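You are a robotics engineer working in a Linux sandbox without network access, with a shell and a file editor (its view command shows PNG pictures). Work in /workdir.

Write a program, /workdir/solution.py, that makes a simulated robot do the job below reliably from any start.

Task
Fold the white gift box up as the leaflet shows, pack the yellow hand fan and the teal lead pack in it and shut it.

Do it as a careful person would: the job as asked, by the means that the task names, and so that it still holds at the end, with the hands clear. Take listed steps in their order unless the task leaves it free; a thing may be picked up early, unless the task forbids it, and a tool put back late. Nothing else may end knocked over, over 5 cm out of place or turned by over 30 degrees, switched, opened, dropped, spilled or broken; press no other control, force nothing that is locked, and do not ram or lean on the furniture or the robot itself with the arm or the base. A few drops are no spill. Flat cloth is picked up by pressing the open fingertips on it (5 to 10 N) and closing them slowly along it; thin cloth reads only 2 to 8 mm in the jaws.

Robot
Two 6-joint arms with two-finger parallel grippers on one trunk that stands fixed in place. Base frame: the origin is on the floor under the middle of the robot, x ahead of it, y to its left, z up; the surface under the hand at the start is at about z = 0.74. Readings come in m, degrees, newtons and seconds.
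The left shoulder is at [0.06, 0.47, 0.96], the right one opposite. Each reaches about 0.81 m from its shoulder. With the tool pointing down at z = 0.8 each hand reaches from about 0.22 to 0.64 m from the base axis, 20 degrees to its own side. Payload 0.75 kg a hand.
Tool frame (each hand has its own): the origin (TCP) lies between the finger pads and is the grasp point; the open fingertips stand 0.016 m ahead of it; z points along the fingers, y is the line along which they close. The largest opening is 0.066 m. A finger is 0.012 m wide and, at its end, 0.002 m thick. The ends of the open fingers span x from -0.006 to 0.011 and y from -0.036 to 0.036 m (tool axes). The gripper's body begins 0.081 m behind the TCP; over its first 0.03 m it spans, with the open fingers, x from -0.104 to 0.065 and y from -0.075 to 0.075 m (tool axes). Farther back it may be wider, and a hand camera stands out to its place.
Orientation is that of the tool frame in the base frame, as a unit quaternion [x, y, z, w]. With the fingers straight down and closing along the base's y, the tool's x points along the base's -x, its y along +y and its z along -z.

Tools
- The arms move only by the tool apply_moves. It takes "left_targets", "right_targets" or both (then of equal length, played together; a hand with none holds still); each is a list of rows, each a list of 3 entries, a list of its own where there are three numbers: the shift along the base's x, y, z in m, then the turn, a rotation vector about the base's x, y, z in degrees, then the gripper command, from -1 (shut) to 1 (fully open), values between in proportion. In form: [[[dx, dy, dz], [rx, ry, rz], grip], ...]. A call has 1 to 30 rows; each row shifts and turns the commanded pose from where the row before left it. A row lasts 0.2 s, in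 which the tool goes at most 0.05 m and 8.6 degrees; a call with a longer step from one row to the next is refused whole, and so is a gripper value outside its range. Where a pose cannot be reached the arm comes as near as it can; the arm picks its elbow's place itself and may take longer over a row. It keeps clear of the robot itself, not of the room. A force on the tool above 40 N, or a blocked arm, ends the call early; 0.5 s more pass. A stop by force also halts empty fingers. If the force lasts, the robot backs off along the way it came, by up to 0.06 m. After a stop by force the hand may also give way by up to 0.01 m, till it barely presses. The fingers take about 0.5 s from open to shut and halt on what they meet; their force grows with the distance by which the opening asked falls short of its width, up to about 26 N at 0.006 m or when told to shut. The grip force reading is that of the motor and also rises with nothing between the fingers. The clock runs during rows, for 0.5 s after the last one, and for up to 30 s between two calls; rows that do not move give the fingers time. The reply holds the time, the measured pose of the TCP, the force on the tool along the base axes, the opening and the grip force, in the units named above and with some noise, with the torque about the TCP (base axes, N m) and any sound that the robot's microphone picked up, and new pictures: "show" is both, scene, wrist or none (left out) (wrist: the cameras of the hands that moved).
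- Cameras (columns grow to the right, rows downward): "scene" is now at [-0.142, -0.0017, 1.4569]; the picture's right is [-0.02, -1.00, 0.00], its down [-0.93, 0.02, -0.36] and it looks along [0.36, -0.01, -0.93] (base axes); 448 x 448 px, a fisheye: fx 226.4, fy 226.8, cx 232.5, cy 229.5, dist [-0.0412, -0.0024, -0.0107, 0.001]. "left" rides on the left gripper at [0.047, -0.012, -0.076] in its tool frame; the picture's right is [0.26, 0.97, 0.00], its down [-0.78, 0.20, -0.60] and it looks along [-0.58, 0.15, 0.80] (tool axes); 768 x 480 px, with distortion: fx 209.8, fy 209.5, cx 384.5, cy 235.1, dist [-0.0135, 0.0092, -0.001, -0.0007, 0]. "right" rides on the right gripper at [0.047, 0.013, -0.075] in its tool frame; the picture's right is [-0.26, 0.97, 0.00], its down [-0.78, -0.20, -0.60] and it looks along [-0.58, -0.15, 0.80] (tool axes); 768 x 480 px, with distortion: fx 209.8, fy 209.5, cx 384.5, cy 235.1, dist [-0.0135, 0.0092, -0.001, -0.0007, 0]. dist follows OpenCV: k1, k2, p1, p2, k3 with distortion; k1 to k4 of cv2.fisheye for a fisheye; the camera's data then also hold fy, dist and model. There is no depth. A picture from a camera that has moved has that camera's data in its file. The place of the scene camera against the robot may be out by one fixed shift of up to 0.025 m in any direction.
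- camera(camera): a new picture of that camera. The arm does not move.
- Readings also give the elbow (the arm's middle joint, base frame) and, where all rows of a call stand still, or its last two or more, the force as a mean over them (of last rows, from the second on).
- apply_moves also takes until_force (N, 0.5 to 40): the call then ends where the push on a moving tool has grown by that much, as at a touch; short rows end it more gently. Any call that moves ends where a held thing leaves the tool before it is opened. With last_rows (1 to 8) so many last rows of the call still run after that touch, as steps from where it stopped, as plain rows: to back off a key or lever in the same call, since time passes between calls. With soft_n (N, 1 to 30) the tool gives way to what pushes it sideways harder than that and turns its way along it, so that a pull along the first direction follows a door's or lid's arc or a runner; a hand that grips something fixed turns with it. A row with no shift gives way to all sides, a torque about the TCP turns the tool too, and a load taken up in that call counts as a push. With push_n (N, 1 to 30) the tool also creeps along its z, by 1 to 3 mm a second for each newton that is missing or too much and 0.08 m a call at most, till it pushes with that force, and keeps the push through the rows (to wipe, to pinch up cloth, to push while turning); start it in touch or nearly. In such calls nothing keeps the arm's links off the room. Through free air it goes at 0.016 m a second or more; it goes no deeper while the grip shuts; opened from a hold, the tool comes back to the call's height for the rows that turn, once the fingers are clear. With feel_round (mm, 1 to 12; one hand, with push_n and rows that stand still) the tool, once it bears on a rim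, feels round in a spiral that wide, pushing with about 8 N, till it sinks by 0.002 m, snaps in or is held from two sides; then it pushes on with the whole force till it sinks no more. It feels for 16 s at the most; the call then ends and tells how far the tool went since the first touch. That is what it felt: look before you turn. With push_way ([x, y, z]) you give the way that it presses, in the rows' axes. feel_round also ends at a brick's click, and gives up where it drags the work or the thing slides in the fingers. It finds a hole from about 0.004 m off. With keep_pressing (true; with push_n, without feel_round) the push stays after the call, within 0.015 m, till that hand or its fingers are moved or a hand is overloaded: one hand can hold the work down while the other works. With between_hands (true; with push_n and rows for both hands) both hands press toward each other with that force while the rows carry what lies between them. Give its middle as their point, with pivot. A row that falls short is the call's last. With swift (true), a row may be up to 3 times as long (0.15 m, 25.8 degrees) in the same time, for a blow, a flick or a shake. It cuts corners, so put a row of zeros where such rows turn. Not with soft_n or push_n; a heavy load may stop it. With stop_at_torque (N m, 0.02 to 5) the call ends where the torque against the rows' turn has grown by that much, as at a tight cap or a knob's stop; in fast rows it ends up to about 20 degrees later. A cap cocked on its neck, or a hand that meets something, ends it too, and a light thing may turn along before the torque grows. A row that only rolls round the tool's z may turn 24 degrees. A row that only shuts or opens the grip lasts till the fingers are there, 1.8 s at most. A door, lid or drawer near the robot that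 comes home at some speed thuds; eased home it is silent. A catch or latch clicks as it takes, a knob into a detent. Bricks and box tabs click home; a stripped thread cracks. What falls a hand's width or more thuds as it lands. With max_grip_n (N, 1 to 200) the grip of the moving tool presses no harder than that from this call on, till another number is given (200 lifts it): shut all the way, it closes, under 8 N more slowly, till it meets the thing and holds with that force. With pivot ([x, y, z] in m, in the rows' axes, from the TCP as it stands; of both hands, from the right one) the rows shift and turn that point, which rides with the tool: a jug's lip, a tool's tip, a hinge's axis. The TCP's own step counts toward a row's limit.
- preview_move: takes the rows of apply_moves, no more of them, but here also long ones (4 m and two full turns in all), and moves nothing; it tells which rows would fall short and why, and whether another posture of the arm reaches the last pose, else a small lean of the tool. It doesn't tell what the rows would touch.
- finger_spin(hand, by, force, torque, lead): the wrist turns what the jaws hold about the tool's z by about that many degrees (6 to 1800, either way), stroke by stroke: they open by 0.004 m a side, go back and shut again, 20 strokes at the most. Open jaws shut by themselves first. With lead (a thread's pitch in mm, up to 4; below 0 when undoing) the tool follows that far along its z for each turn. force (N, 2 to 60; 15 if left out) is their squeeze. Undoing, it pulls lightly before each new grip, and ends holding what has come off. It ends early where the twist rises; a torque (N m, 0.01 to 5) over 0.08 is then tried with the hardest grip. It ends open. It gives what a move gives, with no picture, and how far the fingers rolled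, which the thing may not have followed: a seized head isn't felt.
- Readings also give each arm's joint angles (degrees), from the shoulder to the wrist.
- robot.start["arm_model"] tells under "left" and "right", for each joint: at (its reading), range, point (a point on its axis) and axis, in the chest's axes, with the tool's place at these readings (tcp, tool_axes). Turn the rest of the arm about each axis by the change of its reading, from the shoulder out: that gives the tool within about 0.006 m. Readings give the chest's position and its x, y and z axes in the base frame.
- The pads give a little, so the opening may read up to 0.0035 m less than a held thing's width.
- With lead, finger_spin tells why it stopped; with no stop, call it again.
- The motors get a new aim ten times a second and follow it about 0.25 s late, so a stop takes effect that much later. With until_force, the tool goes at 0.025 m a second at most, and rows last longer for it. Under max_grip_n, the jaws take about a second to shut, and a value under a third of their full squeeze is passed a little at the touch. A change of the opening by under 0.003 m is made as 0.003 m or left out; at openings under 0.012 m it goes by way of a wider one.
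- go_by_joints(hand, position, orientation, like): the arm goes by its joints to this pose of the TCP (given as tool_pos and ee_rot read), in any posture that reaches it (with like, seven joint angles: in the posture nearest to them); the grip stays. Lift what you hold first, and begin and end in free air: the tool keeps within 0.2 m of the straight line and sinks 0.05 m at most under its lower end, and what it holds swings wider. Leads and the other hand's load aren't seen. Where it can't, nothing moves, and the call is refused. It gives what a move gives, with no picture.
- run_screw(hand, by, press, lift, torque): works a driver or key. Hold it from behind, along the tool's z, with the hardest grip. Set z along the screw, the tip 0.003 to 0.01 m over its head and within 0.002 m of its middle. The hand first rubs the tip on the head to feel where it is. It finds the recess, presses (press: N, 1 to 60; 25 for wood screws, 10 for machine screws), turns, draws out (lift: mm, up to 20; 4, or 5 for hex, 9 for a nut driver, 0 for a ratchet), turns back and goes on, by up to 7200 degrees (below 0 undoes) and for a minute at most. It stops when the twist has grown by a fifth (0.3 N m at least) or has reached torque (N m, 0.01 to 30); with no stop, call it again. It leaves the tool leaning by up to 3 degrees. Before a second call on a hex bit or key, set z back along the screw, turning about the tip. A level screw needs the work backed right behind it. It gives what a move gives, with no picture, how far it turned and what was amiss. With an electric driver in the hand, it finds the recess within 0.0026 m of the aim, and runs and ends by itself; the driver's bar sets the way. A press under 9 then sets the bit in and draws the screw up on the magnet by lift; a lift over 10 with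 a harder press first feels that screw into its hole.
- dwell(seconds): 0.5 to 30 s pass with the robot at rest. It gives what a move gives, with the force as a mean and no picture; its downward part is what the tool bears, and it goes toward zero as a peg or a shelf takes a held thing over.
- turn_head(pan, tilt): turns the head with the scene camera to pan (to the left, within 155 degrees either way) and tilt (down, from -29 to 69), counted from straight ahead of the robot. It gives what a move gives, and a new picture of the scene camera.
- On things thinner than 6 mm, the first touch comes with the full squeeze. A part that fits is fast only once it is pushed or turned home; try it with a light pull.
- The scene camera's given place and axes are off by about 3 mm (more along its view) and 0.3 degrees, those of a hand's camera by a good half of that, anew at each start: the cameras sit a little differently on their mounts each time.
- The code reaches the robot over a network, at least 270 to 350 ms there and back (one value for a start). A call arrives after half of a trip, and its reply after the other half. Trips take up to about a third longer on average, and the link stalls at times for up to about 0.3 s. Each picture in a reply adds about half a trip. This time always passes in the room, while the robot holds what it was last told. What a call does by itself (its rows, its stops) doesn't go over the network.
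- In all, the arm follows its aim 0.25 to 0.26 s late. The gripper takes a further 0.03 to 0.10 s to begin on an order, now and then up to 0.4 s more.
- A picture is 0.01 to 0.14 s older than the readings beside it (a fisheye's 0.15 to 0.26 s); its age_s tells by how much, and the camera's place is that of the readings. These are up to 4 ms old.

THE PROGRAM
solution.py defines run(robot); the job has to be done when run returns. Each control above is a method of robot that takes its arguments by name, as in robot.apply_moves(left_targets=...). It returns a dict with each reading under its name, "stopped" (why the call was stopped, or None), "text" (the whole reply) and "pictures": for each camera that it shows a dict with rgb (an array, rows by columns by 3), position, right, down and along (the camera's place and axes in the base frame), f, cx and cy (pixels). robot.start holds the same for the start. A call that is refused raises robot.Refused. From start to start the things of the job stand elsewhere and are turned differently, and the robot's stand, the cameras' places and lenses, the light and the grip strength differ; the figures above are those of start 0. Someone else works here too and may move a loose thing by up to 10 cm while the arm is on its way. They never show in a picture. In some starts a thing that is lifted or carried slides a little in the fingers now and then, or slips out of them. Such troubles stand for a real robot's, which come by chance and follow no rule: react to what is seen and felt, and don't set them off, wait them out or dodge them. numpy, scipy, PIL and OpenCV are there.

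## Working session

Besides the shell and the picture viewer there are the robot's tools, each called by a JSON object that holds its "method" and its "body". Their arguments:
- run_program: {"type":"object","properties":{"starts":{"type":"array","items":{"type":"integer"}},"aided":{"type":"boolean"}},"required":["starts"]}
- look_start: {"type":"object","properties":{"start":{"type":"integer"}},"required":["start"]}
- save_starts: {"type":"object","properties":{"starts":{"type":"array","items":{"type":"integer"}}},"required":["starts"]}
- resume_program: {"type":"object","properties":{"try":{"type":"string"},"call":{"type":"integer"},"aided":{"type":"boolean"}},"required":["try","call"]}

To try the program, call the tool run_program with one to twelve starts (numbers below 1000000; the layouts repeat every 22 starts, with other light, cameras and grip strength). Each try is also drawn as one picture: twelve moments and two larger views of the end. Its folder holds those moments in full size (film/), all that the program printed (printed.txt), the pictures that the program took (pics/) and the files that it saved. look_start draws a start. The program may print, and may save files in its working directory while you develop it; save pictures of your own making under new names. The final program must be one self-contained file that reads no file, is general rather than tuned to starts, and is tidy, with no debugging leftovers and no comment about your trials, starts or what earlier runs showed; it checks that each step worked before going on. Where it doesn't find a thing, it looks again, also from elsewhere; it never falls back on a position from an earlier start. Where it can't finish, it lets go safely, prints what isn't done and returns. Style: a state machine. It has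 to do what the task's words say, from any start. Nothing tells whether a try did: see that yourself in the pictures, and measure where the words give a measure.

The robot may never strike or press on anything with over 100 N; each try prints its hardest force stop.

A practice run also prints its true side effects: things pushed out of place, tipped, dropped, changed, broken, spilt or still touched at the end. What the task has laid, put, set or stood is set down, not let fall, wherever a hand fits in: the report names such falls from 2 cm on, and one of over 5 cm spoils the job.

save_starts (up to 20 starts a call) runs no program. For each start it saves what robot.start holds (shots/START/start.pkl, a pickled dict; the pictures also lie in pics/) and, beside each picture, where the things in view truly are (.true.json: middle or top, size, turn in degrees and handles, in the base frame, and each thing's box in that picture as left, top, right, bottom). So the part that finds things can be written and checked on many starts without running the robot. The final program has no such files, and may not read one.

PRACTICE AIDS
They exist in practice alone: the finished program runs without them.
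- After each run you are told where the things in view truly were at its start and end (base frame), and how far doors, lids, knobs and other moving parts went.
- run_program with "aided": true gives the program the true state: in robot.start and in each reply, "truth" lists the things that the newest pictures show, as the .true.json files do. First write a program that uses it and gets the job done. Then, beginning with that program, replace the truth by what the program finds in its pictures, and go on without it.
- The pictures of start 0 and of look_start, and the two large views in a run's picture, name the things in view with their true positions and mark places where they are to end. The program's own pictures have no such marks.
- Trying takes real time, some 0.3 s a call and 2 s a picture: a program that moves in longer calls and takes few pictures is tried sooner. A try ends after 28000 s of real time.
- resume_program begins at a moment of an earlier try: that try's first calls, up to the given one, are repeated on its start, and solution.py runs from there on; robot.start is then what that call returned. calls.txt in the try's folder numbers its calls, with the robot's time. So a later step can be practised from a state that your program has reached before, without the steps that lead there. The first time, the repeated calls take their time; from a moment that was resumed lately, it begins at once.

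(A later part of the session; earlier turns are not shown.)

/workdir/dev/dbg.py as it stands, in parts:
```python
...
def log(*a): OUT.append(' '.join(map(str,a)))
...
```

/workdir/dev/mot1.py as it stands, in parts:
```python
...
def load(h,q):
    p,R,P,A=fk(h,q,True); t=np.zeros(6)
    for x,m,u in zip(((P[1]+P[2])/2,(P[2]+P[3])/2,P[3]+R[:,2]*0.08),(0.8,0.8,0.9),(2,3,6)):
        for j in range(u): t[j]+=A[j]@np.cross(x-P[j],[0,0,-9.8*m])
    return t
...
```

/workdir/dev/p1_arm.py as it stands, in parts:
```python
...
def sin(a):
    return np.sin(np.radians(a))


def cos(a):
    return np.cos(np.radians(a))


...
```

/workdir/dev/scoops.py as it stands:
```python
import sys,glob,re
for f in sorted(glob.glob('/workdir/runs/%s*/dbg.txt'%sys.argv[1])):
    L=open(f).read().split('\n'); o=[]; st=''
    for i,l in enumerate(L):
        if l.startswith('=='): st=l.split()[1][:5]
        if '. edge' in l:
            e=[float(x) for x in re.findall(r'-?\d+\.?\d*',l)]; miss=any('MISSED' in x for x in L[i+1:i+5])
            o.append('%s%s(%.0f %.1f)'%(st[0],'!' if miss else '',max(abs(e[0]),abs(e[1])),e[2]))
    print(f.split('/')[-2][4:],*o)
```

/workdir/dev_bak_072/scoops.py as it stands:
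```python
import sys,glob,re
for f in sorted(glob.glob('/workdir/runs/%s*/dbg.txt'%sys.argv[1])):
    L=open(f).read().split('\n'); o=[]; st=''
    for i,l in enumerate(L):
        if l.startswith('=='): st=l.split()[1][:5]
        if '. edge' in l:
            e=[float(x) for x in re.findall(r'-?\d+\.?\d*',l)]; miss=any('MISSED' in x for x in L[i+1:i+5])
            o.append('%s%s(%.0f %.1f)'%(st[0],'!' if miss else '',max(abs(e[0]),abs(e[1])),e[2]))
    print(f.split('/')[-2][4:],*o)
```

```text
truly, at the end (base frame, m): white gift box left wall top middle [0.358, 0.115, 0.816], turned to 85.7 degrees (shut 90.0, open 0.0); white gift box right wall top middle [0.373, -0.117, 0.816], turned to 94.9 degrees (shut 90.0, open 0.0); white gift box left lid wing middle [0.36, 0.107, 0.786], turned to 93.2 degrees (shut 90.0, open 0.0); white gift box right lid wing middle [0.373, -0.109, 0.786], turned to 93.6 degrees (shut 90.0, open 0.0); white gift box left outer wall middle [0.358, 0.117, 0.779], turned to 89.7 degrees (shut 90.0, open 0.0); white gift box right outer wall middle [0.373, -0.119, 0.779], turned to 89.7 degrees (shut 90.0, open 0.0); white gift box left inner wall middle [0.359, 0.112, 0.779], turned to 93.8 degrees (shut 90.0, open 0.0); white gift box right inner wall middle [0.372, -0.115, 0.779], turned to 85.2 degrees (shut 90.0, open 0.0); white gift box lid middle [0.366, -0.001, 0.814], turned to 91.5 degrees (shut 90.0, open 0.0); white gift box back wall middle [0.418, 0.002, 0.779], turned to 90.8 degrees (shut 90.0, open 0.0); white gift box front wall middle [0.312, -0.004, 0.778], turned to 89.4 degrees (shut 90.0, open 0.0); white gift box tuck flap middle [0.314, -0.004, 0.777], turned to 88.2 degrees (shut 90.0, open 0.0); gift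 box leaflet middle [0.758, 0.031, 0.873], turned -93.0 degrees
truly, parts that move: white gift box right back ear turns from 90 (shut) to 0 (open) degrees: 0 at the start, -72 to 152 on the way, 89.5 at the end; white gift box right outer wall turns from 90 (shut) to 0 (open) degrees: -0 at the start, -0 to 90.3 on the way, 89.7 at the end; white gift box right wall top turns from 90 (shut) to 0 (open) degrees: 0 at the start, -3.1 to 101.4 on the way, 94.9 at the end; white gift box left outer wall turns from 90 (shut) to 0 (open) degrees: -0 at the start, -0.3 to 90.3 on the way, 89.7 at the end; white gift box left front ear turns from 90 (shut) to 0 (open) degrees: -0 at the start, -77.1 to 156.5 on the way, 89.5 at the end; white gift box right inner wall turns from 90 (shut) to 0 (open) degrees: 0 at the start, -1 to 107.3 on the way, 85.2 at the end; white gift box left wall top turns from 90 (shut) to 0 (open) degrees: 0 at the start, -3.6 to 88.1 on the way, 85.7 at the end; white gift box right lid wing turns from 90 (shut) to 0 (open) degrees: 0 at the start, 0 to 172 on the way, 93.6 at the end
n295 real 1086 (365, -1, 4.0, 0) back=91 flap=88 front=89 lbe=90 lfe=90 li=94 lo=90 lt=86 lw=93 lid=92 rbe=90 rfe=90 ri=85 ro=90 rt=95 rw=94

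start 30: the program ran to its end; ended at 695 s after 292 calls; force stops 0; side effects: none; picture: runs/075_start30/film.png
truly, at the start (base frame, m): white gift box middle [0.296, -0.035, 0.741], turned -106.0 degrees; yellow hand fan middle [0.389, 0.4, 0.774], turned 90.0 degrees; white gift box inside top [0.3, -0.036, 0.742], turned -106.0 degrees; teal lead pack middle [0.542, -0.295, 0.751], turned -152.0 degrees; white gift box right back ear middle [0.343, -0.194, 0.741], turned to 0.0 degrees (shut 90.0, open 0.0); white gift box left outer wall middle [0.34, 0.115, 0.741], turned to -0.0 degrees (shut 90.0, open 0.0); white gift box left wall top middle [0.351, 0.153, 0.741], turned to 0.0 degrees (shut 90.0, open 0.0); white gift box right lid wing middle [0.432, -0.218, 0.741], turned to 0.0 degrees (shut 90.0, open 0.0); white gift box left inner wall middle [0.362, 0.19, 0.741], turned to 0.0 degrees (shut 90.0, open 0.0); white gift box left front ear middle [0.249, 0.124, 0.741], turned to -0.0 degrees (shut 90.0, open 0.0); white gift box right outer wall middle [0.253, -0.185, 0.741], turned to -0.0 degrees (shut 90.0, open 0.0); white gift box left back ear middle [0.421, 0.074, 0.741], turned to 0.0 degrees (shut 90.0, open 0.0); white gift box right wall top middle [0.242, -0.223, 0.741], turned to 0.0 degrees (shut 90.0, open 0.0); white gift box back wall middle [0.384, -0.061, 0.741], turned to -0.0 degrees (shut 90.0, open 0.0); white gift box lid middle [0.47, -0.086, 0.741], turned to -0.0 degrees (shut 90.0, open 0.0); white gift box right inner wall middle [0.231, -0.261, 0.741], turned to 0.0 degrees (shut 90.0, open 0.0)
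truly, at the end (base frame, m): white gift box left wall top middle [0.379, 0.113, 0.816], turned to 88.3 degrees (shut 90.0, open 0.0); white gift box right wall top middle [0.368, -0.119, 0.816], turned to 94.9 degrees (shut 90.0, open 0.0); white gift box left lid wing middle [0.38, 0.105, 0.786], turned to 93.1 degrees (shut 90.0, open 0.0); white gift box right lid wing middle [0.37, -0.111, 0.786], turned to 94.6 degrees (shut 90.0, open 0.0); white gift box left outer wall middle [0.379, 0.115, 0.779], turned to 89.7 degrees (shut 90.0, open 0.0); white gift box right outer wall middle [0.368, -0.122, 0.779], turned to 89.7 degrees (shut 90.0, open 0.0); white gift box left inner wall middle [0.379, 0.11, 0.779], turned to 91.1 degrees (shut 90.0, open 0.0); white gift box right inner wall middle [0.368, -0.117, 0.779], turned to 84.7 degrees (shut 90.0, open 0.0); white gift box lid middle [0.374, -0.003, 0.814], turned to 91.5 degrees (shut 90.0, open 0.0); white gift box back wall middle [0.427, -0.006, 0.779], turned to 90.8 degrees (shut 90.0, open 0.0); white gift box front wall middle [0.32, -0.001, 0.778], turned to 89.4 degrees (shut 90.0, open 0.0); white gift box tuck flap middle [0.322, -0.001, 0.777], turned to 88.2 degrees (shut 90.0, open 0.0); gift box leaflet middle [0.757, 0.024, 0.873], turned -91.0 degrees
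truly, parts that move: white gift box right back ear turns from 90 (shut) to 0 (open) degrees: 0 at the start, -73.2 to 154.5 on the way, 89.5 at the end; white gift box left outer wall turns from 90 (shut) to 0 (open) degrees: -0 at the start, -0.6 to 89.8 on the way, 89.7 at the end; white gift box left wall top turns from 90 (shut) to 0 (open) degrees: 0 at the start, -3.5 to 95.4 on the way, 88.3 at the end; white gift box right lid wing turns from 90 (shut) to 0 (open) degrees: 0 at the start, 0 to 172 on the way, 94.6 at the end; white gift box left inner wall turns from 90 (shut) to 0 (open) degrees: 0 at the start, 0 to 106.6 on the way, 91.1 at the end; white gift box left front ear turns from 90 (shut) to 0 (open) degrees: -0 at the start, -74.1 to 166.3 on the way, 89.5 at the end; white gift box right outer wall turns from 90 (shut) to 0 (open) degrees: -0 at the start, -0 to 90.3 on the way, 89.7 at the end; white gift box left back ear turns from 90 (shut) to 0 (open) degrees: 0 at the start, -73.2 to 152.4 on the way, 89.5 at the end
n292 real 1064 (374, -3, -3.0, 0) back=91 flap=88 front=89 lbe=90 lfe=90 li=91 lo=90 lt=88 lw=93 lid=92 rbe=90 rfe=90 ri=85 ro=90 rt=95 rw=95

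start 32: the program ran to its end; ended at 697 s after 306 calls; force stops 1, the hardest at 40 N; side effects: none; picture: runs/075_start32/film.png
truly, at the start (base frame, m): white gift box middle [0.323, 0.002, 0.741], turned -120.0 degrees; yellow hand fan middle [0.339, 0.397, 0.774], turned 154.0 degrees; white gift box inside top [0.327, 0.0, 0.742], turned -120.0 degrees; teal lead pack middle [0.363, -0.354, 0.751], turned -33.0 degrees; white gift box right lid wing middle [0.409, -0.209, 0.741], turned to 0.0 degrees (shut 90.0, open 0.0); white gift box right back ear middle [0.329, -0.164, 0.741], turned to 0.0 degrees (shut 90.0, open 0.0); white gift box right outer wall middle [0.244, -0.133, 0.741], turned to -0.0 degrees (shut 90.0, open 0.0); white gift box lid middle [0.479, -0.089, 0.741], turned to -0.0 degrees (shut 90.0, open 0.0); white gift box back wall middle [0.402, -0.044, 0.741], turned to -0.0 degrees (shut 90.0, open 0.0); white gift box right wall top middle [0.224, -0.167, 0.741], turned to 0.0 degrees (shut 90.0, open 0.0); white gift box right inner wall middle [0.204, -0.201, 0.741], turned to 0.0 degrees (shut 90.0, open 0.0); white gift box tuck flap middle [0.554, -0.133, 0.741], turned to -0.0 degrees (shut 90.0, open 0.0); white gift box front wall middle [0.245, 0.048, 0.741], turned to -0.0 degrees (shut 90.0, open 0.0); white gift box left front ear middle [0.317, 0.168, 0.741], turned to -0.0 degrees (shut 90.0, open 0.0); white gift box left outer wall middle [0.402, 0.137, 0.741], turned to -0.0 degrees (shut 90.0, open 0.0); white gift box right front ear middle [0.175, -0.073, 0.741], turned to -0.0 degrees (shut 90.0, open 0.0)
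truly, at the end (base frame, m): white gift box left wall top middle [0.383, 0.116, 0.816], turned to 87.9 degrees (shut 90.0, open 0.0); white gift box right wall top middle [0.379, -0.117, 0.816], turned to 94.8 degrees (shut 90.0, open 0.0); white gift box left lid wing middle [0.384, 0.108, 0.786], turned to 93.3 degrees (shut 90.0, open 0.0); white gift box left outer wall middle [0.383, 0.118, 0.779], turned to 89.7 degrees (shut 90.0, open 0.0); white gift box left inner wall middle [0.383, 0.113, 0.779], turned to 91.5 degrees (shut 90.0, open 0.0); white gift box right lid wing middle [0.381, -0.109, 0.786], turned to 92.8 degrees (shut 90.0, open 0.0); white gift box right outer wall middle [0.379, -0.119, 0.779], turned to 89.7 degrees (shut 90.0, open 0.0); white gift box right inner wall middle [0.379, -0.114, 0.779], turned to 84.7 degrees (shut 90.0, open 0.0); white gift box lid middle [0.381, 0.0, 0.814], turned to 91.5 degrees (shut 90.0, open 0.0); white gift box back wall middle [0.434, -0.001, 0.779], turned to 90.8 degrees (shut 90.0, open 0.0); white gift box front wall middle [0.327, 0.0, 0.778], turned to 89.4 degrees (shut 90.0, open 0.0); white gift box tuck flap middle [0.329, 0.0, 0.777], turned to 88.2 degrees (shut 90.0, open 0.0); gift box leaflet middle [0.765, 0.024, 0.873], turned -90.0 degrees
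truly, parts that move: white gift box right lid wing turns from 90 (shut) to 0 (open) degrees: 0 at the start, 0 to 172 on the way, 92.8 at the end; white gift box right back ear turns from 90 (shut) to 0 (open) degrees: 0 at the start, -72.9 to 152.4 on the way, 89.5 at the end; white gift box right outer wall turns from 90 (shut) to 0 (open) degrees: -0 at the start, -0 to 90.3 on the way, 89.7 at the end; white gift box lid turns from 90 (shut) to 0 (open) degrees: -0 at the start, -140 to 91.5 on the way, 91.5 at the end; white gift box back wall turns from 90 (shut) to 0 (open) degrees: -0 at the start, -0 to 164.7 on the way, 90.8 at the end; white gift box right wall top turns from 90 (shut) to 0 (open) degrees: 0 at the start, -2.3 to 95.1 on the way, 94.8 at the end; white gift box right inner wall turns from 90 (shut) to 0 (open) degrees: 0 at the start, -0.2 to 106.8 on the way, 84.7 at the end; white gift box tuck flap turns from 90 (shut) to 0 (open) degrees: -0 at the start, -0 to 119.3 on the way, 88.2 at the end
n306 real 1053 (381, 0, -1.0, 0) back=91 flap=88 front=89 lbe=90 lfe=90 li=92 lo=90 lt=88 lw=93 lid=92 rbe=90 rfe=90 ri=85 ro=90 rt=95 rw=93

start 34: the program ran to its end; ended at 720 s after 319 calls; force stops 0; side effects: none; picture: runs/075_start34/film.png
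truly, at the start (base frame, m): white gift box middle [0.318, 0.058, 0.741], turned -96.0 degrees; yellow hand fan middle [0.437, 0.383, 0.774], turned 13.0 degrees; white gift box inside top [0.322, 0.057, 0.742], turned -96.0 degrees; teal lead pack middle [0.57, -0.195, 0.751], turned 61.0 degrees; white gift box left wall top middle [0.337, 0.253, 0.741], turned to 0.0 degrees (shut 90.0, open 0.0); white gift box left outer wall middle [0.333, 0.213, 0.741], turned to -0.0 degrees (shut 90.0, open 0.0); white gift box left inner wall middle [0.341, 0.292, 0.741], turned to 0.0 degrees (shut 90.0, open 0.0); white gift box left back ear middle [0.421, 0.188, 0.741], turned to 0.0 degrees (shut 90.0, open 0.0); white gift box left front ear middle [0.243, 0.206, 0.741], turned to -0.0 degrees (shut 90.0, open 0.0); white gift box left lid wing middle [0.511, 0.178, 0.741], turned to 0.0 degrees (shut 90.0, open 0.0); white gift box back wall middle [0.409, 0.049, 0.741], turned to -0.0 degrees (shut 90.0, open 0.0); white gift box front wall middle [0.228, 0.067, 0.741], turned to -0.0 degrees (shut 90.0, open 0.0); white gift box lid middle [0.498, 0.04, 0.741], turned to -0.0 degrees (shut 90.0, open 0.0); white gift box tuck flap middle [0.584, 0.031, 0.741], turned to -0.0 degrees (shut 90.0, open 0.0)
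truly, at the end (base frame, m): white gift box left wall top middle [0.379, 0.115, 0.816], turned to 86.5 degrees (shut 90.0, open 0.0); white gift box right wall top middle [0.364, -0.117, 0.816], turned to 96.0 degrees (shut 90.0, open 0.0); white gift box left lid wing middle [0.379, 0.105, 0.786], turned to 96.7 degrees (shut 90.0, open 0.0); white gift box left outer wall middle [0.379, 0.117, 0.779], turned to 89.7 degrees (shut 90.0, open 0.0); white gift box left inner wall middle [0.379, 0.112, 0.779], turned to 92.9 degrees (shut 90.0, open 0.0); white gift box right lid wing middle [0.366, -0.111, 0.786], turned to 89.7 degrees (shut 90.0, open 0.0); white gift box right outer wall middle [0.364, -0.119, 0.779], turned to 89.7 degrees (shut 90.0, open 0.0); white gift box right inner wall middle [0.364, -0.114, 0.779], turned to 83.5 degrees (shut 90.0, open 0.0); white gift box lid middle [0.371, -0.001, 0.814], turned to 91.3 degrees (shut 90.0, open 0.0); white gift box back wall middle [0.424, -0.004, 0.779], turned to 91.0 degrees (shut 90.0, open 0.0); white gift box front wall middle [0.318, 0.002, 0.778], turned to 89.4 degrees (shut 90.0, open 0.0); white gift box tuck flap middle [0.32, 0.002, 0.777], turned to 88.4 degrees (shut 90.0, open 0.0); gift box leaflet middle [0.757, 0.068, 0.873], turned -89.0 degrees
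truly, parts that move: white gift box left wall top turns from 90 (shut) to 0 (open) degrees: 0 at the start, -1.9 to 91.3 on the way, 86.5 at the end; white gift box left outer wall turns from 90 (shut) to 0 (open) degrees: -0 at the start, -0 to 90.4 on the way, 89.7 at the end; white gift box left inner wall turns from 90 (shut) to 0 (open) degrees: 0 at the start, 0 to 108.1 on the way, 92.9 at the end; white gift box left back ear turns from 90 (shut) to 0 (open) degrees: 0 at the start, -69.6 to 155.9 on the way, 89.5 at the end; white gift box left front ear turns from 90 (shut) to 0 (open) degrees: -0 at the start, -72.6 to 158.8 on the way, 89.5 at the end; white gift box left lid wing turns from 90 (shut) to 0 (open) degrees: 0 at the start, 0 to 172 on the way, 96.7 at the end; white gift box back wall turns from 90 (shut) to 0 (open) degrees: -0 at the start, -0 to 164 on the way, 91 at the end; white gift box front wall turns from 90 (shut) to 0 (open) degrees: -0 at the start, -0 to 162.7 on the way, 89.4 at the end
n319 real 1075 (372, -1, -4.0, 0) back=91 flap=88 front=89 lbe=90 lfe=90 li=93 lo=90 lt=86 lw=97 lid=91 rbe=90 rfe=90 ri=84 ro=90 rt=96 rw=90

start 35: the program ran to its end; ended at 482 s after 207 calls; force stops 2, the hardest at 44 N; side effects: gift box is still touched; gift box right inner is still touched; picture: runs/075_start35/film.png
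truly, at the start (base frame, m): white gift box middle [0.332, -0.047, 0.741], turned -90.0 degrees; yellow hand fan middle [0.507, 0.245, 0.774], turned -11.0 degrees; white gift box inside top [0.336, -0.047, 0.742], turned -90.0 degrees; teal lead pack middle [0.48, -0.331, 0.751], turned 77.0 degrees; white gift box left outer wall middle [0.332, 0.109, 0.741], turned to -0.0 degrees (shut 90.0, open 0.0); white gift box left wall top middle [0.332, 0.149, 0.741], turned to 0.0 degrees (shut 90.0, open 0.0); white gift box left inner wall middle [0.332, 0.188, 0.741], turned to 0.0 degrees (shut 90.0, open 0.0); white gift box right wall top middle [0.332, -0.243, 0.741], turned to 0.0 degrees (shut 90.0, open 0.0); white gift box right outer wall middle [0.332, -0.203, 0.741], turned to -0.0 degrees (shut 90.0, open 0.0); white gift box right inner wall middle [0.332, -0.282, 0.741], turned to 0.0 degrees (shut 90.0, open 0.0); white gift box left front ear middle [0.242, 0.093, 0.741], turned to -0.0 degrees (shut 90.0, open 0.0); white gift box left back ear middle [0.421, 0.093, 0.741], turned to 0.0 degrees (shut 90.0, open 0.0); white gift box right back ear middle [0.421, -0.187, 0.741], turned to 0.0 degrees (shut 90.0, open 0.0); white gift box right front ear middle [0.242, -0.186, 0.741], turned to -0.0 degrees (shut 90.0, open 0.0); white gift box right lid wing middle [0.512, -0.185, 0.741], turned to 0.0 degrees (shut 90.0, open 0.0); white gift box left lid wing middle [0.513, 0.091, 0.741], turned to 0.0 degrees (shut 90.0, open 0.0)
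truly, at the end (base frame, m): white gift box middle [0.382, 0.008, 0.741], turned -85.0 degrees; yellow hand fan middle [0.407, 0.457, 0.778], turned 1.0 degrees; white gift box inside top [0.386, 0.008, 0.742], turned -85.0 degrees; teal lead pack middle [0.422, -0.371, 0.751], turned 0.0 degrees; white gift box right inner wall middle [0.402, -0.202, 0.761], turned to 49.7 degrees (shut 90.0, open 0.0); white gift box right wall top middle [0.399, -0.17, 0.783], turned to -117.8 degrees (shut 90.0, open 0.0); white gift box left outer wall middle [0.371, 0.126, 0.779], turned to 89.6 degrees (shut 90.0, open 0.0); white gift box front wall middle [0.328, 0.003, 0.778], turned to 88.2 degrees (shut 90.0, open 0.0); white gift box back wall middle [0.436, 0.013, 0.779], turned to 88.5 degrees (shut 90.0, open 0.0); white gift box left wall top middle [0.371, 0.124, 0.816], turned to 87.5 degrees (shut 90.0, open 0.0); white gift box right outer wall middle [0.396, -0.14, 0.763], turned to 36.3 degrees (shut 90.0, open 0.0); white gift box right back ear middle [0.424, -0.107, 0.777], turned to 84.0 degrees (shut 90.0, open 0.0); white gift box right front ear middle [0.362, -0.112, 0.778], turned to 84.8 degrees (shut 90.0, open 0.0); white gift box lid middle [0.489, 0.018, 0.819], turned to -85.5 degrees (shut 90.0, open 0.0); white gift box left lid wing middle [0.477, 0.132, 0.847], turned to 81.0 degrees (shut 90.0, open 0.0); white gift box right lid wing middle [0.498, -0.092, 0.847], turned to 89.0 degrees (shut 90.0, open 0.0)
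truly, parts that move: white gift box left outer wall turns from 90 (shut) to 0 (open) degrees: -0 at the start, -0.3 to 90.2 on the way, 89.6 at the end; white gift box left wall top turns from 90 (shut) to 0 (open) degrees: 0 at the start, -1.8 to 91.9 on the way, 87.5 at the end; white gift box left inner wall turns from 90 (shut) to 0 (open) degrees: 0 at the start, -0.1 to 107.7 on the way, 91.9 at the end; white gift box right wall top turns from 90 (shut) to 0 (open) degrees: 0 at the start, -129.1 to 0.2 on the way, -117.8 at the end; white gift box right outer wall turns from 90 (shut) to 0 (open) degrees: -0 at the start, -0.3 to 70.3 on the way, 36.3 at the end; white gift box right inner wall turns from 90 (shut) to 0 (open) degrees: 0 at the start, -6.3 to 56.2 on the way, 49.7 at the end; white gift box left front ear turns from 90 (shut) to 0 (open) degrees: -0 at the start, -74 to 165 on the way, 89.5 at the end; white gift box left back ear turns from 90 (shut) to 0 (open) degrees: 0 at the start, -74.3 to 152.7 on the way, 89.5 at the end
<run_path>.Trouble: stopped in row 2 (right hand): the force on the tool passed its limit at 44 N (the readings are from after the stop); the commanded pose is now the measured one ['body:1482', 'stage:1468', 'side:1139', 'crease_side:1077', 'scoop:865', 'move:1444', 'move:733']
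n207 real 743 (382, 8, 5.0, 0) back=88 front=88 lbe=90 lfe=90 li=92 lo=90 lt=88 lw=81 lid=-86 rbe=84 rfe=85 ri=50 ro=36 rt=-118 rw=89

start 36: the program ran to its end; ended at 660 s after 282 calls; force stops 0; side effects: none; picture: runs/075_start36/film.png
truly, at the start (base frame, m): white gift box middle [0.254, 0.021, 0.741], turned -85.0 degrees; yellow hand fan middle [0.25, 0.371, 0.774], turned 147.0 degrees; white gift box inside top [0.258, 0.022, 0.742], turned -85.0 degrees; teal lead pack middle [0.374, -0.389, 0.751], turned -11.0 degrees; white gift box left lid wing middle [0.422, 0.175, 0.741], turned to 0.0 degrees (shut 90.0, open 0.0); white gift box right back ear middle [0.355, -0.11, 0.741], turned to 0.0 degrees (shut 90.0, open 0.0); white gift box left back ear middle [0.331, 0.168, 0.741], turned to 0.0 degrees (shut 90.0, open 0.0); white gift box right wall top middle [0.271, -0.174, 0.741], turned to 0.0 degrees (shut 90.0, open 0.0); white gift box right inner wall middle [0.275, -0.213, 0.741], turned to 0.0 degrees (shut 90.0, open 0.0); white gift box right lid wing middle [0.446, -0.1, 0.741], turned to 0.0 degrees (shut 90.0, open 0.0); white gift box right outer wall middle [0.268, -0.134, 0.741], turned to -0.0 degrees (shut 90.0, open 0.0); white gift box left outer wall middle [0.24, 0.177, 0.741], turned to -0.0 degrees (shut 90.0, open 0.0); white gift box left inner wall middle [0.234, 0.256, 0.741], turned to 0.0 degrees (shut 90.0, open 0.0); white gift box lid middle [0.434, 0.037, 0.741], turned to -0.0 degrees (shut 90.0, open 0.0); white gift box tuck flap middle [0.521, 0.045, 0.741], turned to -0.0 degrees (shut 90.0, open 0.0); white gift box back wall middle [0.345, 0.029, 0.741], turned to -0.0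 degrees (shut 90.0, open 0.0)
truly, at the end (base frame, m): white gift box right wall top middle [0.378, -0.121, 0.816], turned to 94.6 degrees (shut 90.0, open 0.0); white gift box left wall top middle [0.373, 0.111, 0.816], turned to 86.7 degrees (shut 90.0, open 0.0); white gift box right lid wing middle [0.379, -0.111, 0.786], turned to 97.3 degrees (shut 90.0, open 0.0); white gift box right outer wall middle [0.378, -0.123, 0.779], turned to 89.7 degrees (shut 90.0, open 0.0); white gift box left lid wing middle [0.374, 0.104, 0.786], turned to 91.5 degrees (shut 90.0, open 0.0); white gift box right inner wall middle [0.378, -0.118, 0.779], turned to 85.3 degrees (shut 90.0, open 0.0); white gift box left outer wall middle [0.373, 0.114, 0.779], turned to 89.7 degrees (shut 90.0, open 0.0); white gift box left inner wall middle [0.373, 0.109, 0.779], turned to 92.7 degrees (shut 90.0, open 0.0); white gift box lid middle [0.375, -0.005, 0.814], turned to 91.4 degrees (shut 90.0, open 0.0); white gift box back wall middle [0.428, -0.004, 0.779], turned to 90.9 degrees (shut 90.0, open 0.0); white gift box front wall middle [0.321, -0.006, 0.778], turned to 89.4 degrees (shut 90.0, open 0.0); white gift box tuck flap middle [0.323, -0.006, 0.777], turned to 88.3 degrees (shut 90.0, open 0.0); gift box leaflet middle [0.713, -0.028, 0.873], turned -93.0 degrees
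truly, parts that move: white gift box left lid wing turns from 90 (shut) to 0 (open) degrees: 0 at the start, 0 to 172 on the way, 91.5 at the end; white gift box right back ear turns from 90 (shut) to 0 (open) degrees: 0 at the start, -75.7 to 153.6 on the way, 89.5 at the end; white gift box left back ear turns from 90 (shut) to 0 (open) degrees: 0 at the start, -75.7 to 152.3 on the way, 89.5 at the end; white gift box right wall top turns from 90 (shut) to 0 (open) degrees: 0 at the start, -1.9 to 94.9 on the way, 94.6 at the end; white gift box right inner wall turns from 90 (shut) to 0 (open) degrees: 0 at the start, -0.3 to 106.9 on the way, 85.3 at the end; white gift box right lid wing turns from 90 (shut) to 0 (open) degrees: 0 at the start, 0 to 172 on the way, 97.3 at the end; white gift box right outer wall turns from 90 (shut) to 0 (open) degrees: -0 at the start, -0.2 to 90.3 on the way, 89.7 at the end; white gift box left outer wall turns from 90 (shut) to 0 (open) degrees: -0 at the start, -0 to 90.3 on the way, 89.7 at the end
n282 real 1049 (375, -5, 1.0, 0) back=91 flap=88 front=89 lbe=90 lfe=90 li=93 lo=90 lt=87 lw=92 lid=91 rbe=90 rfe=90 ri=85 ro=90 rt=95 rw=97

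start 37: the program ran to its end; ended at 692 s after 291 calls; force stops 0; side effects: none; picture: runs/075_start37/film.png
truly, at the start (base frame, m): white gift box middle [0.297, -0.046, 0.741], turned -88.0 degrees; yellow hand fan middle [0.504, 0.304, 0.774], turned -79.0 degrees; white gift box inside top [0.301, -0.046, 0.742], turned -88.0 degrees; teal lead pack middle [0.413, -0.484, 0.751], turned 146.0 degrees; white gift box right back ear middle [0.391, -0.183, 0.741], turned to 0.0 degrees (shut 90.0, open 0.0); white gift box right outer wall middle [0.302, -0.202, 0.741], turned to -0.0 degrees (shut 90.0, open 0.0); white gift box right wall top middle [0.304, -0.242, 0.741], turned to 0.0 degrees (shut 90.0, open 0.0); white gift box right inner wall middle [0.305, -0.281, 0.741], turned to 0.0 degrees (shut 90.0, open 0.0); white gift box left outer wall middle [0.292, 0.11, 0.741], turned to -0.0 degrees (shut 90.0, open 0.0); white gift box left front ear middle [0.203, 0.091, 0.741], turned to -0.0 degrees (shut 90.0, open 0.0); white gift box right lid wing middle [0.483, -0.178, 0.741], turned to 0.0 degrees (shut 90.0, open 0.0); white gift box left wall top middle [0.291, 0.15, 0.741], turned to 0.0 degrees (shut 90.0, open 0.0); white gift box right front ear middle [0.213, -0.189, 0.741], turned to -0.0 degrees (shut 90.0, open 0.0); white gift box left back ear middle [0.382, 0.096, 0.741], turned to 0.0 degrees (shut 90.0, open 0.0); white gift box left inner wall middle [0.29, 0.189, 0.741], turned to 0.0 degrees (shut 90.0, open 0.0); white gift box front wall middle [0.207, -0.049, 0.741], turned to -0.0 degrees (shut 90.0, open 0.0)
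truly, at the end (base frame, m): white gift box left wall top middle [0.371, 0.115, 0.816], turned to 88.4 degrees (shut 90.0, open 0.0); white gift box right wall top middle [0.364, -0.117, 0.816], turned to 94.7 degrees (shut 90.0, open 0.0); white gift box left lid wing middle [0.373, 0.109, 0.786], turned to 89.7 degrees (shut 90.0, open 0.0); white gift box left outer wall middle [0.372, 0.117, 0.779], turned to 89.7 degrees (shut 90.0, open 0.0); white gift box right lid wing middle [0.365, -0.108, 0.786], turned to 96.4 degrees (shut 90.0, open 0.0); white gift box right outer wall middle [0.364, -0.119, 0.779], turned to 89.7 degrees (shut 90.0, open 0.0); white gift box left inner wall middle [0.371, 0.112, 0.779], turned to 91.1 degrees (shut 90.0, open 0.0); white gift box right inner wall middle [0.364, -0.115, 0.779], turned to 85.1 degrees (shut 90.0, open 0.0); white gift box lid middle [0.368, -0.001, 0.814], turned to 91.5 degrees (shut 90.0, open 0.0); white gift box back wall middle [0.42, -0.003, 0.779], turned to 90.8 degrees (shut 90.0, open 0.0); white gift box front wall middle [0.314, 0.001, 0.778], turned to 89.4 degrees (shut 90.0, open 0.0); white gift box tuck flap middle [0.316, 0.001, 0.777], turned to 88.2 degrees (shut 90.0, open 0.0); gift box leaflet middle [0.767, -0.139, 0.873], turned -91.0 degrees
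truly, parts that move: white gift box right back ear turns from 90 (shut) to 0 (open) degrees: 0 at the start, -78.3 to 152.3 on the way, 89.5 at the end; white gift box right outer wall turns from 90 (shut) to 0 (open) degrees: -0 at the start, -0.1 to 90.3 on the way, 89.7 at the end; white gift box right wall top turns from 90 (shut) to 0 (open) degrees: 0 at the start, -2.3 to 95.1 on the way, 94.7 at the end; white gift box right inner wall turns from 90 (shut) to 0 (open) degrees: 0 at the start, -0.1 to 98.3 on the way, 85.1 at the end; white gift box left outer wall turns from 90 (shut) to 0 (open) degrees: -0 at the start, -0.2 to 90.3 on the way, 89.7 at the end; white gift box left front ear turns from 90 (shut) to 0 (open) degrees: -0 at the start, -73.4 to 161.1 on the way, 89.5 at the end; white gift box right lid wing turns from 90 (shut) to 0 (open) degrees: 0 at the start, 0 to 172 on the way, 96.4 at the end; white gift box left wall top turns from 90 (shut) to 0 (open) degrees: 0 at the start, -3.6 to 99.2 on the way, 88.4 at the end
n291 real 1090 (368, -1, -2.0, 0) back=91 flap=88 front=89 lbe=90 lfe=90 li=91 lo=90 lt=88 lw=90 lid=92 rbe=90 rfe=90 ri=85 ro=90 rt=95 rw=96
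```

```bash
cd /workdir; sed -n '/== tuck_flap/,$p' runs/075_start22/dbg.txt | sed -E 's/ (fan|pack)=\([^)]*\)//g' | cut -c1-130; echo; sed -n '/== side right/,$p' runs/075_start35/dbg.txt | sed -E 's/ (fan|pack)=\([^)]*\)//g'| cut -c1-150; python3 dev/scoops.py 075 | cut -c1-200 | tail -30
```

```text
== tuck_flap 258 t620
  look 261 t620 [379.  -1.  -3.] err [-0.8  0.2 -0.3] 468 lid=7/7(54) flap=50/47(66)
#262 tuck_flap<stage l e[-1  0 20] | rt=97
#263 settle<tuck_flap l e[0 0 2] | 
#264 tuck_flap<stage l e[ 0 -1  2] | 
#265 tuck_flap<stage l e[ 0 -2  3] | flap=49 lid=10
#266 tuck_flap<stage l e[ 1 -2  2] | lid=22
#267 tuck_flap<stage l e[ 3 -1  3] | flap=56 lid=31
#268 tuck_flap<stage l e[ 3  0 -1] | flap=78 lid=36
#269 tuck_flap<stage l e[ 5  2 -2] | back=88 flap=99 lid=40
#270 tuck_flap<stage l e[ 9  2 -2] | back=85 flap=113
  . roof 120.65241819893285 122.05719885118273
#271 tuck_flap<stage l e[ 2 -1  3] | box=(376,-1,-3.0,0) lid=46
  . roof 126.53858898639362 122.3968374573563
#272 tuck_flap<stage l e[ 2 -2  2] | lid=54
  . roof 135.78596791102527 123.8396140505807
#273 tuck_flap<stage l e[ 3 -1  1] | box=(377,-2,-3.0,0) lid=63
  . roof 144.78957091181374 125.05671914182997
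#274 tuck_flap<stage l e[-3 -2 -2] | back=91 flap=106 lid=68
#275 tuck_flap<stage r e[ 1 -1  0] | 
#276 tuck_flap<stage l e[-3 -1 -3] | flap=102 lid=75
#277 tuck_flap<stage l e[ 1 -2  4] | flap=97 lid=81
#278 tuck_flap<stage l e[ 5 -2 10] | back=87 flap=94 lid=84
#279 tuck_flap<stage l e[ 6 -1 10] | 
#281 tuck_flap<stage l e[ 0 -1  0] | back=90 box=(377,-1,-3.0,0) flap=98 lid=80
  look 286 t675 [380.  -2.  -3.] err [-1.4 -0.9  0.5] 529 

== side right False 192 t451
#194 hold<side l e[-2  3 -1] | 
#196 scoop<crease_sid r e[-4 -2 -2] | 
  . edge [-3.9 71.5 -2.4]
#197 scoop<crease_sid r e[-3 -1 -3] | rbe=87 rfe=87 ri=-6 ro=64 rt=-60
#198 scoop<crease_sid r e[4 2 3] | ri=-4 ro=70 rt=-129
#199 scoop<crease_sid r e[ 1 -1  1] | ro=61 rt=-112
  . MISSED
#200 travel<scoop r e[1 0 9] | rbe=84 rfe=85 ri=12 ro=38 rt=-84
#201 settle<travel r e[1 0 8] | 
  !! 202 stopped in row 4 (right hand): the force on the tool passed its limit at 40 N (the readings are from after the stop); the commanded pose is n
  !! 205 stopped in row 2 (right hand): the force on the tool passed its limit at 44 N (the readings are from after the stop); the commanded pose is n
start22 w!(65 0.9) w(63 0.9) w(65 0.0) f!(72 -0.2) f(70 -0.3) s(74 0.3) s(75 0.5)
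start23 w!(66 -1.0) w!(65 -0.2) w!(60 0.5) w(58 1.2) w!(65 -0.8) w!(64 -0.7) w(63 -0.9) f!(72 -0.0) f(68 -0.2) s!(72 -0.8) s(72 -0.7) s(71 -1.3)
start24 w(65 -0.7) w(65 -1.9) f(75 -1.0) s(72 -0.7) s(71 -1.8)
start25 w!(64 -1.3) w(62 -1.5) w!(64 -0.5) w(62 -0.5) f!(74 -2.8) f(70 -2.8) s!(74 -0.5) s!(71 -0.5) s(71 -0.3) s!(73 -0.7) s(73 -0.8)
start26 w!(66 -1.2) w(65 -1.0) w!(63 0.6) w(61 0.6) f!(74 0.8) f(69 0.8) s(73 -0.7) s(71 0.6)
start27 w!(66 -0.4) w(60 -0.2) w(67 -0.7) f!(75 -0.5) f!(71 -0.6) f(65 -0.5) s(72 -0.4) s(76 -0.1)
start30 w!(65 -1.4) w(61 -1.3) w(65 -0.9) f!(74 -1.0) f(69 -1.2) s(71 -0.7) s(72 -1.4)
start32 w!(66 -0.5) w(61 -0.4) w!(64 -0.3) w(45 -0.3) f(75 -1.1) s(72 -0.3) s(72 -0.4)
start34 w!(63 -1.4) w(30 -1.0) w!(66 0.0) w(62 -0.1) f!(68 -0.2) f!(67 -0.4) f(66 -0.6) s(72 -0.9) s(74 -0.3)
start35 w!(36 -1.1) w!(63 -3.3) w(58 -1.7) w(66 -1.1) f!(74 -2.8) f(70 -2.8) s!(72 -0.3) s(73 -0.5) s!(72 -2.4)
start36 w!(66 0.2) w(50 0.2) w(64 -1.6) f!(74 -1.4) f(71 -1.2) s(73 0.2) s(73 -1.1)
start37 w(65 -1.3) w!(66 -1.2) w(40 -1.3) f!(72 -2.4) f(70 -2.3) s(71 -1.3) s(73 -1.3)
```

```bash
cd /workdir && cat > dev/beds.py <<'E'
import pickle,numpy as np,glob,sys
for r in sorted(glob.glob(f'/workdir/runs/{sys.argv[1]}_*')):
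    L=pickle.load(open(r+'/log.pkl','rb')); o=r[-7:]
    def rel(l,n):
        f=l['tt'][n]; b=l['tt']['']; y=np.radians(b['yaw']+90); d=(np.array(f['centre'])-b['centre'])*1000
        return '(%.0f,%.0f,%.0f y%.0f t%.0f)'%(d[0]*np.cos(y)+d[1]*np.sin(y),-d[0]*np.sin(y)+d[1]*np.cos(y),d[2],(f['yaw']-b['yaw'])%180-90,f.get('tilt') or 0)
    for tag in('fold_wings','tuck'):
        l=next((l for l in L if tag in l['tag']),None)
        if l: o+=' | '+rel(l,'teal lead pack')+' '+rel(l,'yellow hand fan')
    print(o)
E
python3 dev/beds.py 075;  sed -n '/== pack/,/== fold_w/p' runs/075_start22/dbg.txt | head -14| cut -c1-130; grep look runs/075_start22/dbg.txt | cut -c1-80 | tail -5
```

```text
start22 | (-5,53,12 y-1 t1) (-4,2,45 y-89 t11) | (-7,52,12 y-1 t0) (-6,1,45 y-90 t11)
start23 | (6,51,12 y0 t0) (-3,-1,45 y-90 t11) | (3,51,12 y1 t0) (-5,-1,45 y-89 t11)
start24 | (2,52,12 y0 t1) (-1,-1,45 y-89 t11) | (2,52,12 y-1 t0) (-3,-1,45 y89 t11)
start25 | (2,57,12 y0 t1) (-2,3,45 y-90 t11) | (-1,56,12 y0 t0) (-5,2,45 y-90 t11)
start26 | (3,51,12 y0 t0) (-1,1,45 y-90 t11) | (1,51,12 y1 t0) (-4,1,45 y-90 t11)
start27 | (-1,52,12 y-1 t2) (-1,-3,45 y-90 t11) | (-2,53,12 y-1 t0) (-4,-3,45 y89 t11)
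start30 | (4,53,12 y1 t0) (-1,4,45 y-89 t11) | (1,52,12 y1 t0) (-4,3,45 y-89 t11)
start32 | (2,51,13 y-2 t3) (-2,-2,45 y-90 t11) | (-1,51,12 y-1 t0) (-5,-3,45 y89 t11)
start34 | (0,54,13 y2 t3) (1,0,45 y-88 t11) | (-1,54,12 y2 t0) (-2,-0,45 y-90 t11)
start35
start36 | (1,55,12 y-1 t0) (-3,-3,45 y-90 t11) | (0,55,12 y0 t0) (-5,-3,45 y88 t11)
start37 | (4,55,12 y-1 t0) (-1,5,45 y-90 t11) | (2,54,12 y-1 t0) (-4,4,45 y88 t11)
== pack <<run_path>.Thing object at 0x7f3292fa4ec0> 208 t499
  . seen lead pack [ 355.5 -448.6   29. ] 0.35974453361787506 -0.3400000000000034
#218 take<pack r e[-1  1  0] | 
#219 take<pack r e[ 0  1 -2] w22.6 | pack=(353,-449,751,29,0)
  . width 22.599999999999998
#220 bear<pack r e[-2  1 -3] w22.6 | pack=(351,-449,765,29,0)
#221 travel<pack | pack=(375,64,849,178,15)
#222 settle<travel | pack=(375,65,851,178,15)
#223 bear<pack r e[-2  0 -4] w22.6 | pack=(374,64,764,179,14)
#224 bear<pack r e[-2  0 -2] w22.6 | pack=(374,64,756,179,14)
#225 pack<stage r e[-2  0 -3] | pack=(374,66,753,178,0)
#226 pack<stage r e[-2  0 -1] | pack=(373,63,753,177,0)
== pack <<run_path>.Thing object at 0x7f3296d7f750> 227 t543
  . seen hand fan [419.4 455.2  -0.1] 0.6578750248013666 -0.060000000000002274
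  look 177 t423 [379.  11.  -2.] err [-1.4 -0.1  0.9] 248 lid=-84/-86(9) lw=81/7
  look 208 t499 [379.   9.  -2.] err [-1.5 -0.3  0.6] 202 lid=-87/-85(8) lw=85/7
  look 246 t590 [376.   0.  -0.] err [-0.7 -0.4  1.1] 377 lid=-35/-39(16)
  look 261 t620 [379.  -1.  -3.] err [-0.8  0.2 -0.3] 468 lid=7/7(54) flap=50/47
  look 286 t675 [380.  -2.  -3.] err [-1.4 -0.9  0.5] 529 
```

```bash
cd /workdir && grep -H '!!' runs/075_*/dbg.txt | grep -v "heard: click" | cut -c6-150; cat > dev/summ.py <<'E'
import pickle,numpy as np,glob,sys,re
for r in sorted(glob.glob(f'/workdir/runs/{sys.argv[1]}_*')):
    L=pickle.load(open(r+'/log.pkl','rb')); o=r.split('_')[-1]
    for h in('left','right'):
        S=[l for l in L if 'seat_side' in l['tag'] and abs(l['goal'][h]['tip'][2]-740-28)<1 and abs(l['goal'][h]['force'][2]+12)<.1 and l['r']['time_s']>0]
        o+=' %s:'%h[0]+','.join('%.0f/%.0f/%.0f'%(l['tf'][h+' top'],l['tf']['back'],l['tf']['front']) for l in S)
    T=[l for l in L if 'tuck' in l['tag']]
    if T:
        o+=' flapmax %.0f'%max(l['tf']['flap'] for l in T); e=next((l for l in T if l['tf']['lid']>52),None)
        if e: o+=' entry %.0f/%.0f/%.0f'%(e['tf']['lid'],e['tf']['flap'],e['tf']['back'])
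        o+=' wings %.0f %.0f'%(T[0]['tf']['left wing'],T[0]['tf']['right wing'])
    o+=' roof '+' '.join('%.0f/%.0f'%tuple(map(float,m)) for m in re.findall(r'roof (\S+) (\S+)',open(r+'/dbg.txt').read()))
    print(o)
E
python3 dev/summ.py 075
```

```text
075_start23/dbg.txt:  !! 304 stopped in row 3 (left hand): the held thing left the tool; the commanded pose is now the measured one []
075_start25/dbg.txt:  !! 181 stopped in row 5 (left hand): the held thing left the tool; the commanded pose is now the measured one []
075_start25/dbg.txt:  !! 226 stopped in row 3 (right hand): the held thing left the tool; the commanded pose is now the measured one []
075_start26/dbg.txt:  !! 170 stopped in row 5 (left hand): the held thing left the tool; the commanded pose is now the measured one []
075_start26/dbg.txt:  !! 175 stopped in row 3 (left hand): the held thing left the tool; the commanded pose is now the measured one []
075_start27/dbg.txt:  !! 153 stopped in row 3 (right hand): the force on the tool passed its limit at 40 N (the readings are from after the stop)
075_start30/dbg.txt:  !! 272 stopped in row 3 (left hand): the held thing left the tool; the commanded pose is now the measured one []
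075_start32/dbg.txt:  !! 200 stopped in row 3 (left hand): the force on the tool passed its limit at 40 N (the readings are from after the stop);
075_start32/dbg.txt:  !! 287 stopped in row 3 (left hand): the held thing left the tool; the commanded pose is now the measured one []
075_start34/dbg.txt:  !! 187 stopped in row 5 (left hand): the held thing left the tool; the commanded pose is now the measured one []
075_start34/dbg.txt:  !! 192 stopped in row 3 (left hand): the held thing left the tool; the commanded pose is now the measured one []
075_start34/dbg.txt:  !! 230 stopped in row 3 (right hand): the held thing left the tool; the commanded pose is now the measured one []
075_start34/dbg.txt:  !! 301 stopped in row 3 (left hand): the held thing left the tool; the commanded pose is now the measured one []
075_start35/dbg.txt:  !! 202 stopped in row 4 (right hand): the force on the tool passed its limit at 40 N (the readings are from after the stop)
075_start35/dbg.txt:  !! 205 stopped in row 2 (right hand): the force on the tool passed its limit at 44 N (the readings are from after the stop)
075_start36/dbg.txt:  !! 156 stopped in row 5 (left hand): the held thing left the tool; the commanded pose is now the measured one []
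075_start36/dbg.txt:  !! 161 stopped in row 3 (left hand): the held thing left the tool; the commanded pose is now the measured one []
start22 l:89/90/89 r:88/88/89 flapmax 113 entry 54/113/85 wings 92 94 roof 121/122 127/122 136/124 145/125
start23 l:89/88/88 r:88/88/88 flapmax 113 entry 54/113/86 wings 89 96 roof 121/122 129/121 135/124 143/124
start24 l:89/88/88 r:90/89/89 flapmax 113 entry 62/113/87 wings 100 90 roof 120/118 127/119 136/119 147/121
start25 l:88/89/88 r:83/87/88,88/88/88 flapmax 110 entry 52/105/87 wings 93 94 roof 123/118 131/116 138/117 145/119
start26 l:82/87/89,89/85/89 r:89/88/88 flapmax 120 entry 53/120/91 wings 94 92 roof 122/124 127/123 129/126 138/127
start27 l:88/89/85 r:79/87/87,88/87/87 flapmax 125 entry 54/125/89 wings 93 94 roof 120/125 127/126 132/128 142/129
start30 l:89/88/88 r:88/88/88 flapmax 113 entry 58/112/88 wings 93 95 roof 121/117 128/117 136/118 144/119
start32 l:89/87/87 r:89/88/89 flapmax 119 entry 56/119/89 wings 93 93 roof 124/124 130/120 136/123 144/124
start34 l:88/89/86 r:90/88/89 flapmax 113 entry 52/113/86 wings 97 90 roof 118/119 127/117 137/119 145/121
start35 l:89/88/88 r: roof 
start36 l:88/90/87 r:90/88/88 flapmax 113 entry 60/113/86 wings 92 97 roof 119/117 125/117 134/118 146/120
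start37 l:77/88/90,88/86/90 r:88/89/89 flapmax 113 entry 54/113/86 wings 90 96 roof 121/123 128/120 137/123 145/123
```

```bash
cd /workdir && sed -n '/== clear_table/,$p' runs/072_start31/dbg.txt | cut -c1-190; python3 - <<'E'
import pickle,glob,numpy as np,re
L=pickle.load(open('runs/072_start31/log.pkl','rb')); print(L[-4]['r']['text'][:900])
for r in sorted(glob.glob('runs/075_*')):
    t=open(r+'/dbg.txt').read()
    print(r[-2:],' '.join('%s%.0f/%.0f'%(m[0][0],float(m[1]),float(m[2])) for m in re.findall(r'seen (\w+) \w+ \[.*\] (\S+) (\S+)',t)),'|',' '.join(re.findall(r'bear\S+ . e\S*.*?w([\d.]+)',t)))
E
```

```text
== clear_table 9 t18
  . seen lead pack [ 296.  -483.9   63.5] 2.2877288528125304 -4.360000000000014
#12 take<park r e[0 0 0] | 
#13 take<park r e[-1  0 -1] w22.4 | 
  . width 22.4
#14 bear<park r e[-3  0 -3] w22.4 | pack=(292,-485,764,-116,1)
#15 bear<park r e[ 0  0 -2] w22.4 | pack=(420,-376,766,-180,0)
#16 bear<park r e[ 2 -2  1] w22.4 | pack=(423,-374,755,-180,1)
#17 park<clear_tabl r e[ 1 -2 -1] | pack=(422,-374,751,-180,0)
#18 park<clear_tabl r e[ 0 -1 -2] | 
  . seen hand fan [450.5 250.9 292.1] 0.8718314951782725 -1.4999999999999432
#21 take<park l e[1 1 0] | 
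#22 take<park l e[-1  0 -3] w33.3 | fan=(450,247,774,-68,0)
  . width 33.300000000000004
#23 bear<park l e[-1 -1 -1] w33.3 | fan=(450,246,791,-67,0)
  !! 24 stopped in row 9 (left hand): the held thing left the tool; the commanded pose is now the measured one []
time_s: 47.2
left_tool_pos: [0.4475, 0.2498, 0.7859]
left_ee_rot: [0.557, 0.827, 0.029, -0.074]
left_ft_force: [-1.7, 1.2, -5.5]
left_moment: [-0.13, -0.22, -0.04]
left_width: 0.0333
left_grip_force: 25.2
left_joint angles: [31.3, 38.0, 0.0, 88.0, -4.2, 62.4, -34.5]
left_elbow: [0.258, 0.3499, 1.1602]
right_tool_pos: [0.4292, -0.3731, 0.8348]
right_ee_rot: [0.017, 0.993, 0.003, -0.118]
right_ft_force: [2.6, 0.6, -4.3]
right_moment: [0.11, -0.13, -0.01]
right_width: 0.0656
right_grip_force: 0.1
right_joint angles: [12.9, 25.6, 0.0, 100.2, 3.8, 67.4, 12.9]
right_elbow: [0.2391, -0.4292, 1.2051]
left joints allow a turn about the tool's z of: [140.0, -210.0]
chest position: [0.0001, -0.0002, 0.9598]
chest axes: [[1.0, 0.0, 0.0], [0.0, 1.0, 0.0], [0.0, 0.0, 1.0]]
head pan, tilt: [0.0, 62.0]
22 h4/-4 l0/-0 h1/-0 | 33.5 33.5 33.5 22.6 22.6 22.6 33.5 33.5 33.5
23 l2/0 h3/-1 l1/0 h2/0 | 22.4 22.4 22.4 33.3 33.3 33.3 22.4 22.4 22.4 33.3 33.3 33.3
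24 l3/0 l2/-1 h2/-3 | 22.4 22.4 22.4 22.4 22.4 22.4 33.4 33.4 33.4
25 l5/-3 h6/0 l2/0 h3/1 | 22.4 22.4 22.4 33.4 33.4 33.4 22.4 22.4 22.4 33.4 33.4 33.4
26 h6/0 l6/3 h7/-0 | 33.3 33.3 33.3 22.6 22.6 22.6 33.3 33.3 33.3
27 l4/-1 h55/58 h3/2 l2/-0 h1/-0 | 22.4 22.4 22.4 33.3 33.3 33.3 22.4 22.4 22.4 33.3 33.3 33.3
30 l2/1 h6/1 l1/-0 h7/-0 | 22.5 22.5 22.5 33.5 33.5 33.5 22.5 22.5 22.5 33.5 33.5 33.5
32 l75/-5 l1/-2 h4/-0 l1/-0 h2/0 | 22.4 22.4 22.4 33.2 33.2 33.2 22.4 22.4 22.4 33.4 33.2 33.2
34 l1/-2 h6/-2 l1/1 h1/-0 | 22.6 22.6 22.6 33.4 33.4 33.4 22.5 22.5 22.5 33.6 33.4 33.4
35 l3/-1 h4/-3 | 22.4 22.4 22.4 33.3 33.3 33.3
36 h2/-0 l1/-0 h48/14 h19/4 | 33.8 33.8 33.8 22.9 22.9 22.9 33.6 33.6 33.6
37 h1/1 l3/-0 h7/1 | 33.1 33.1 33.1 22.6 22.6 22.6 33.5 33.5 33.5
```

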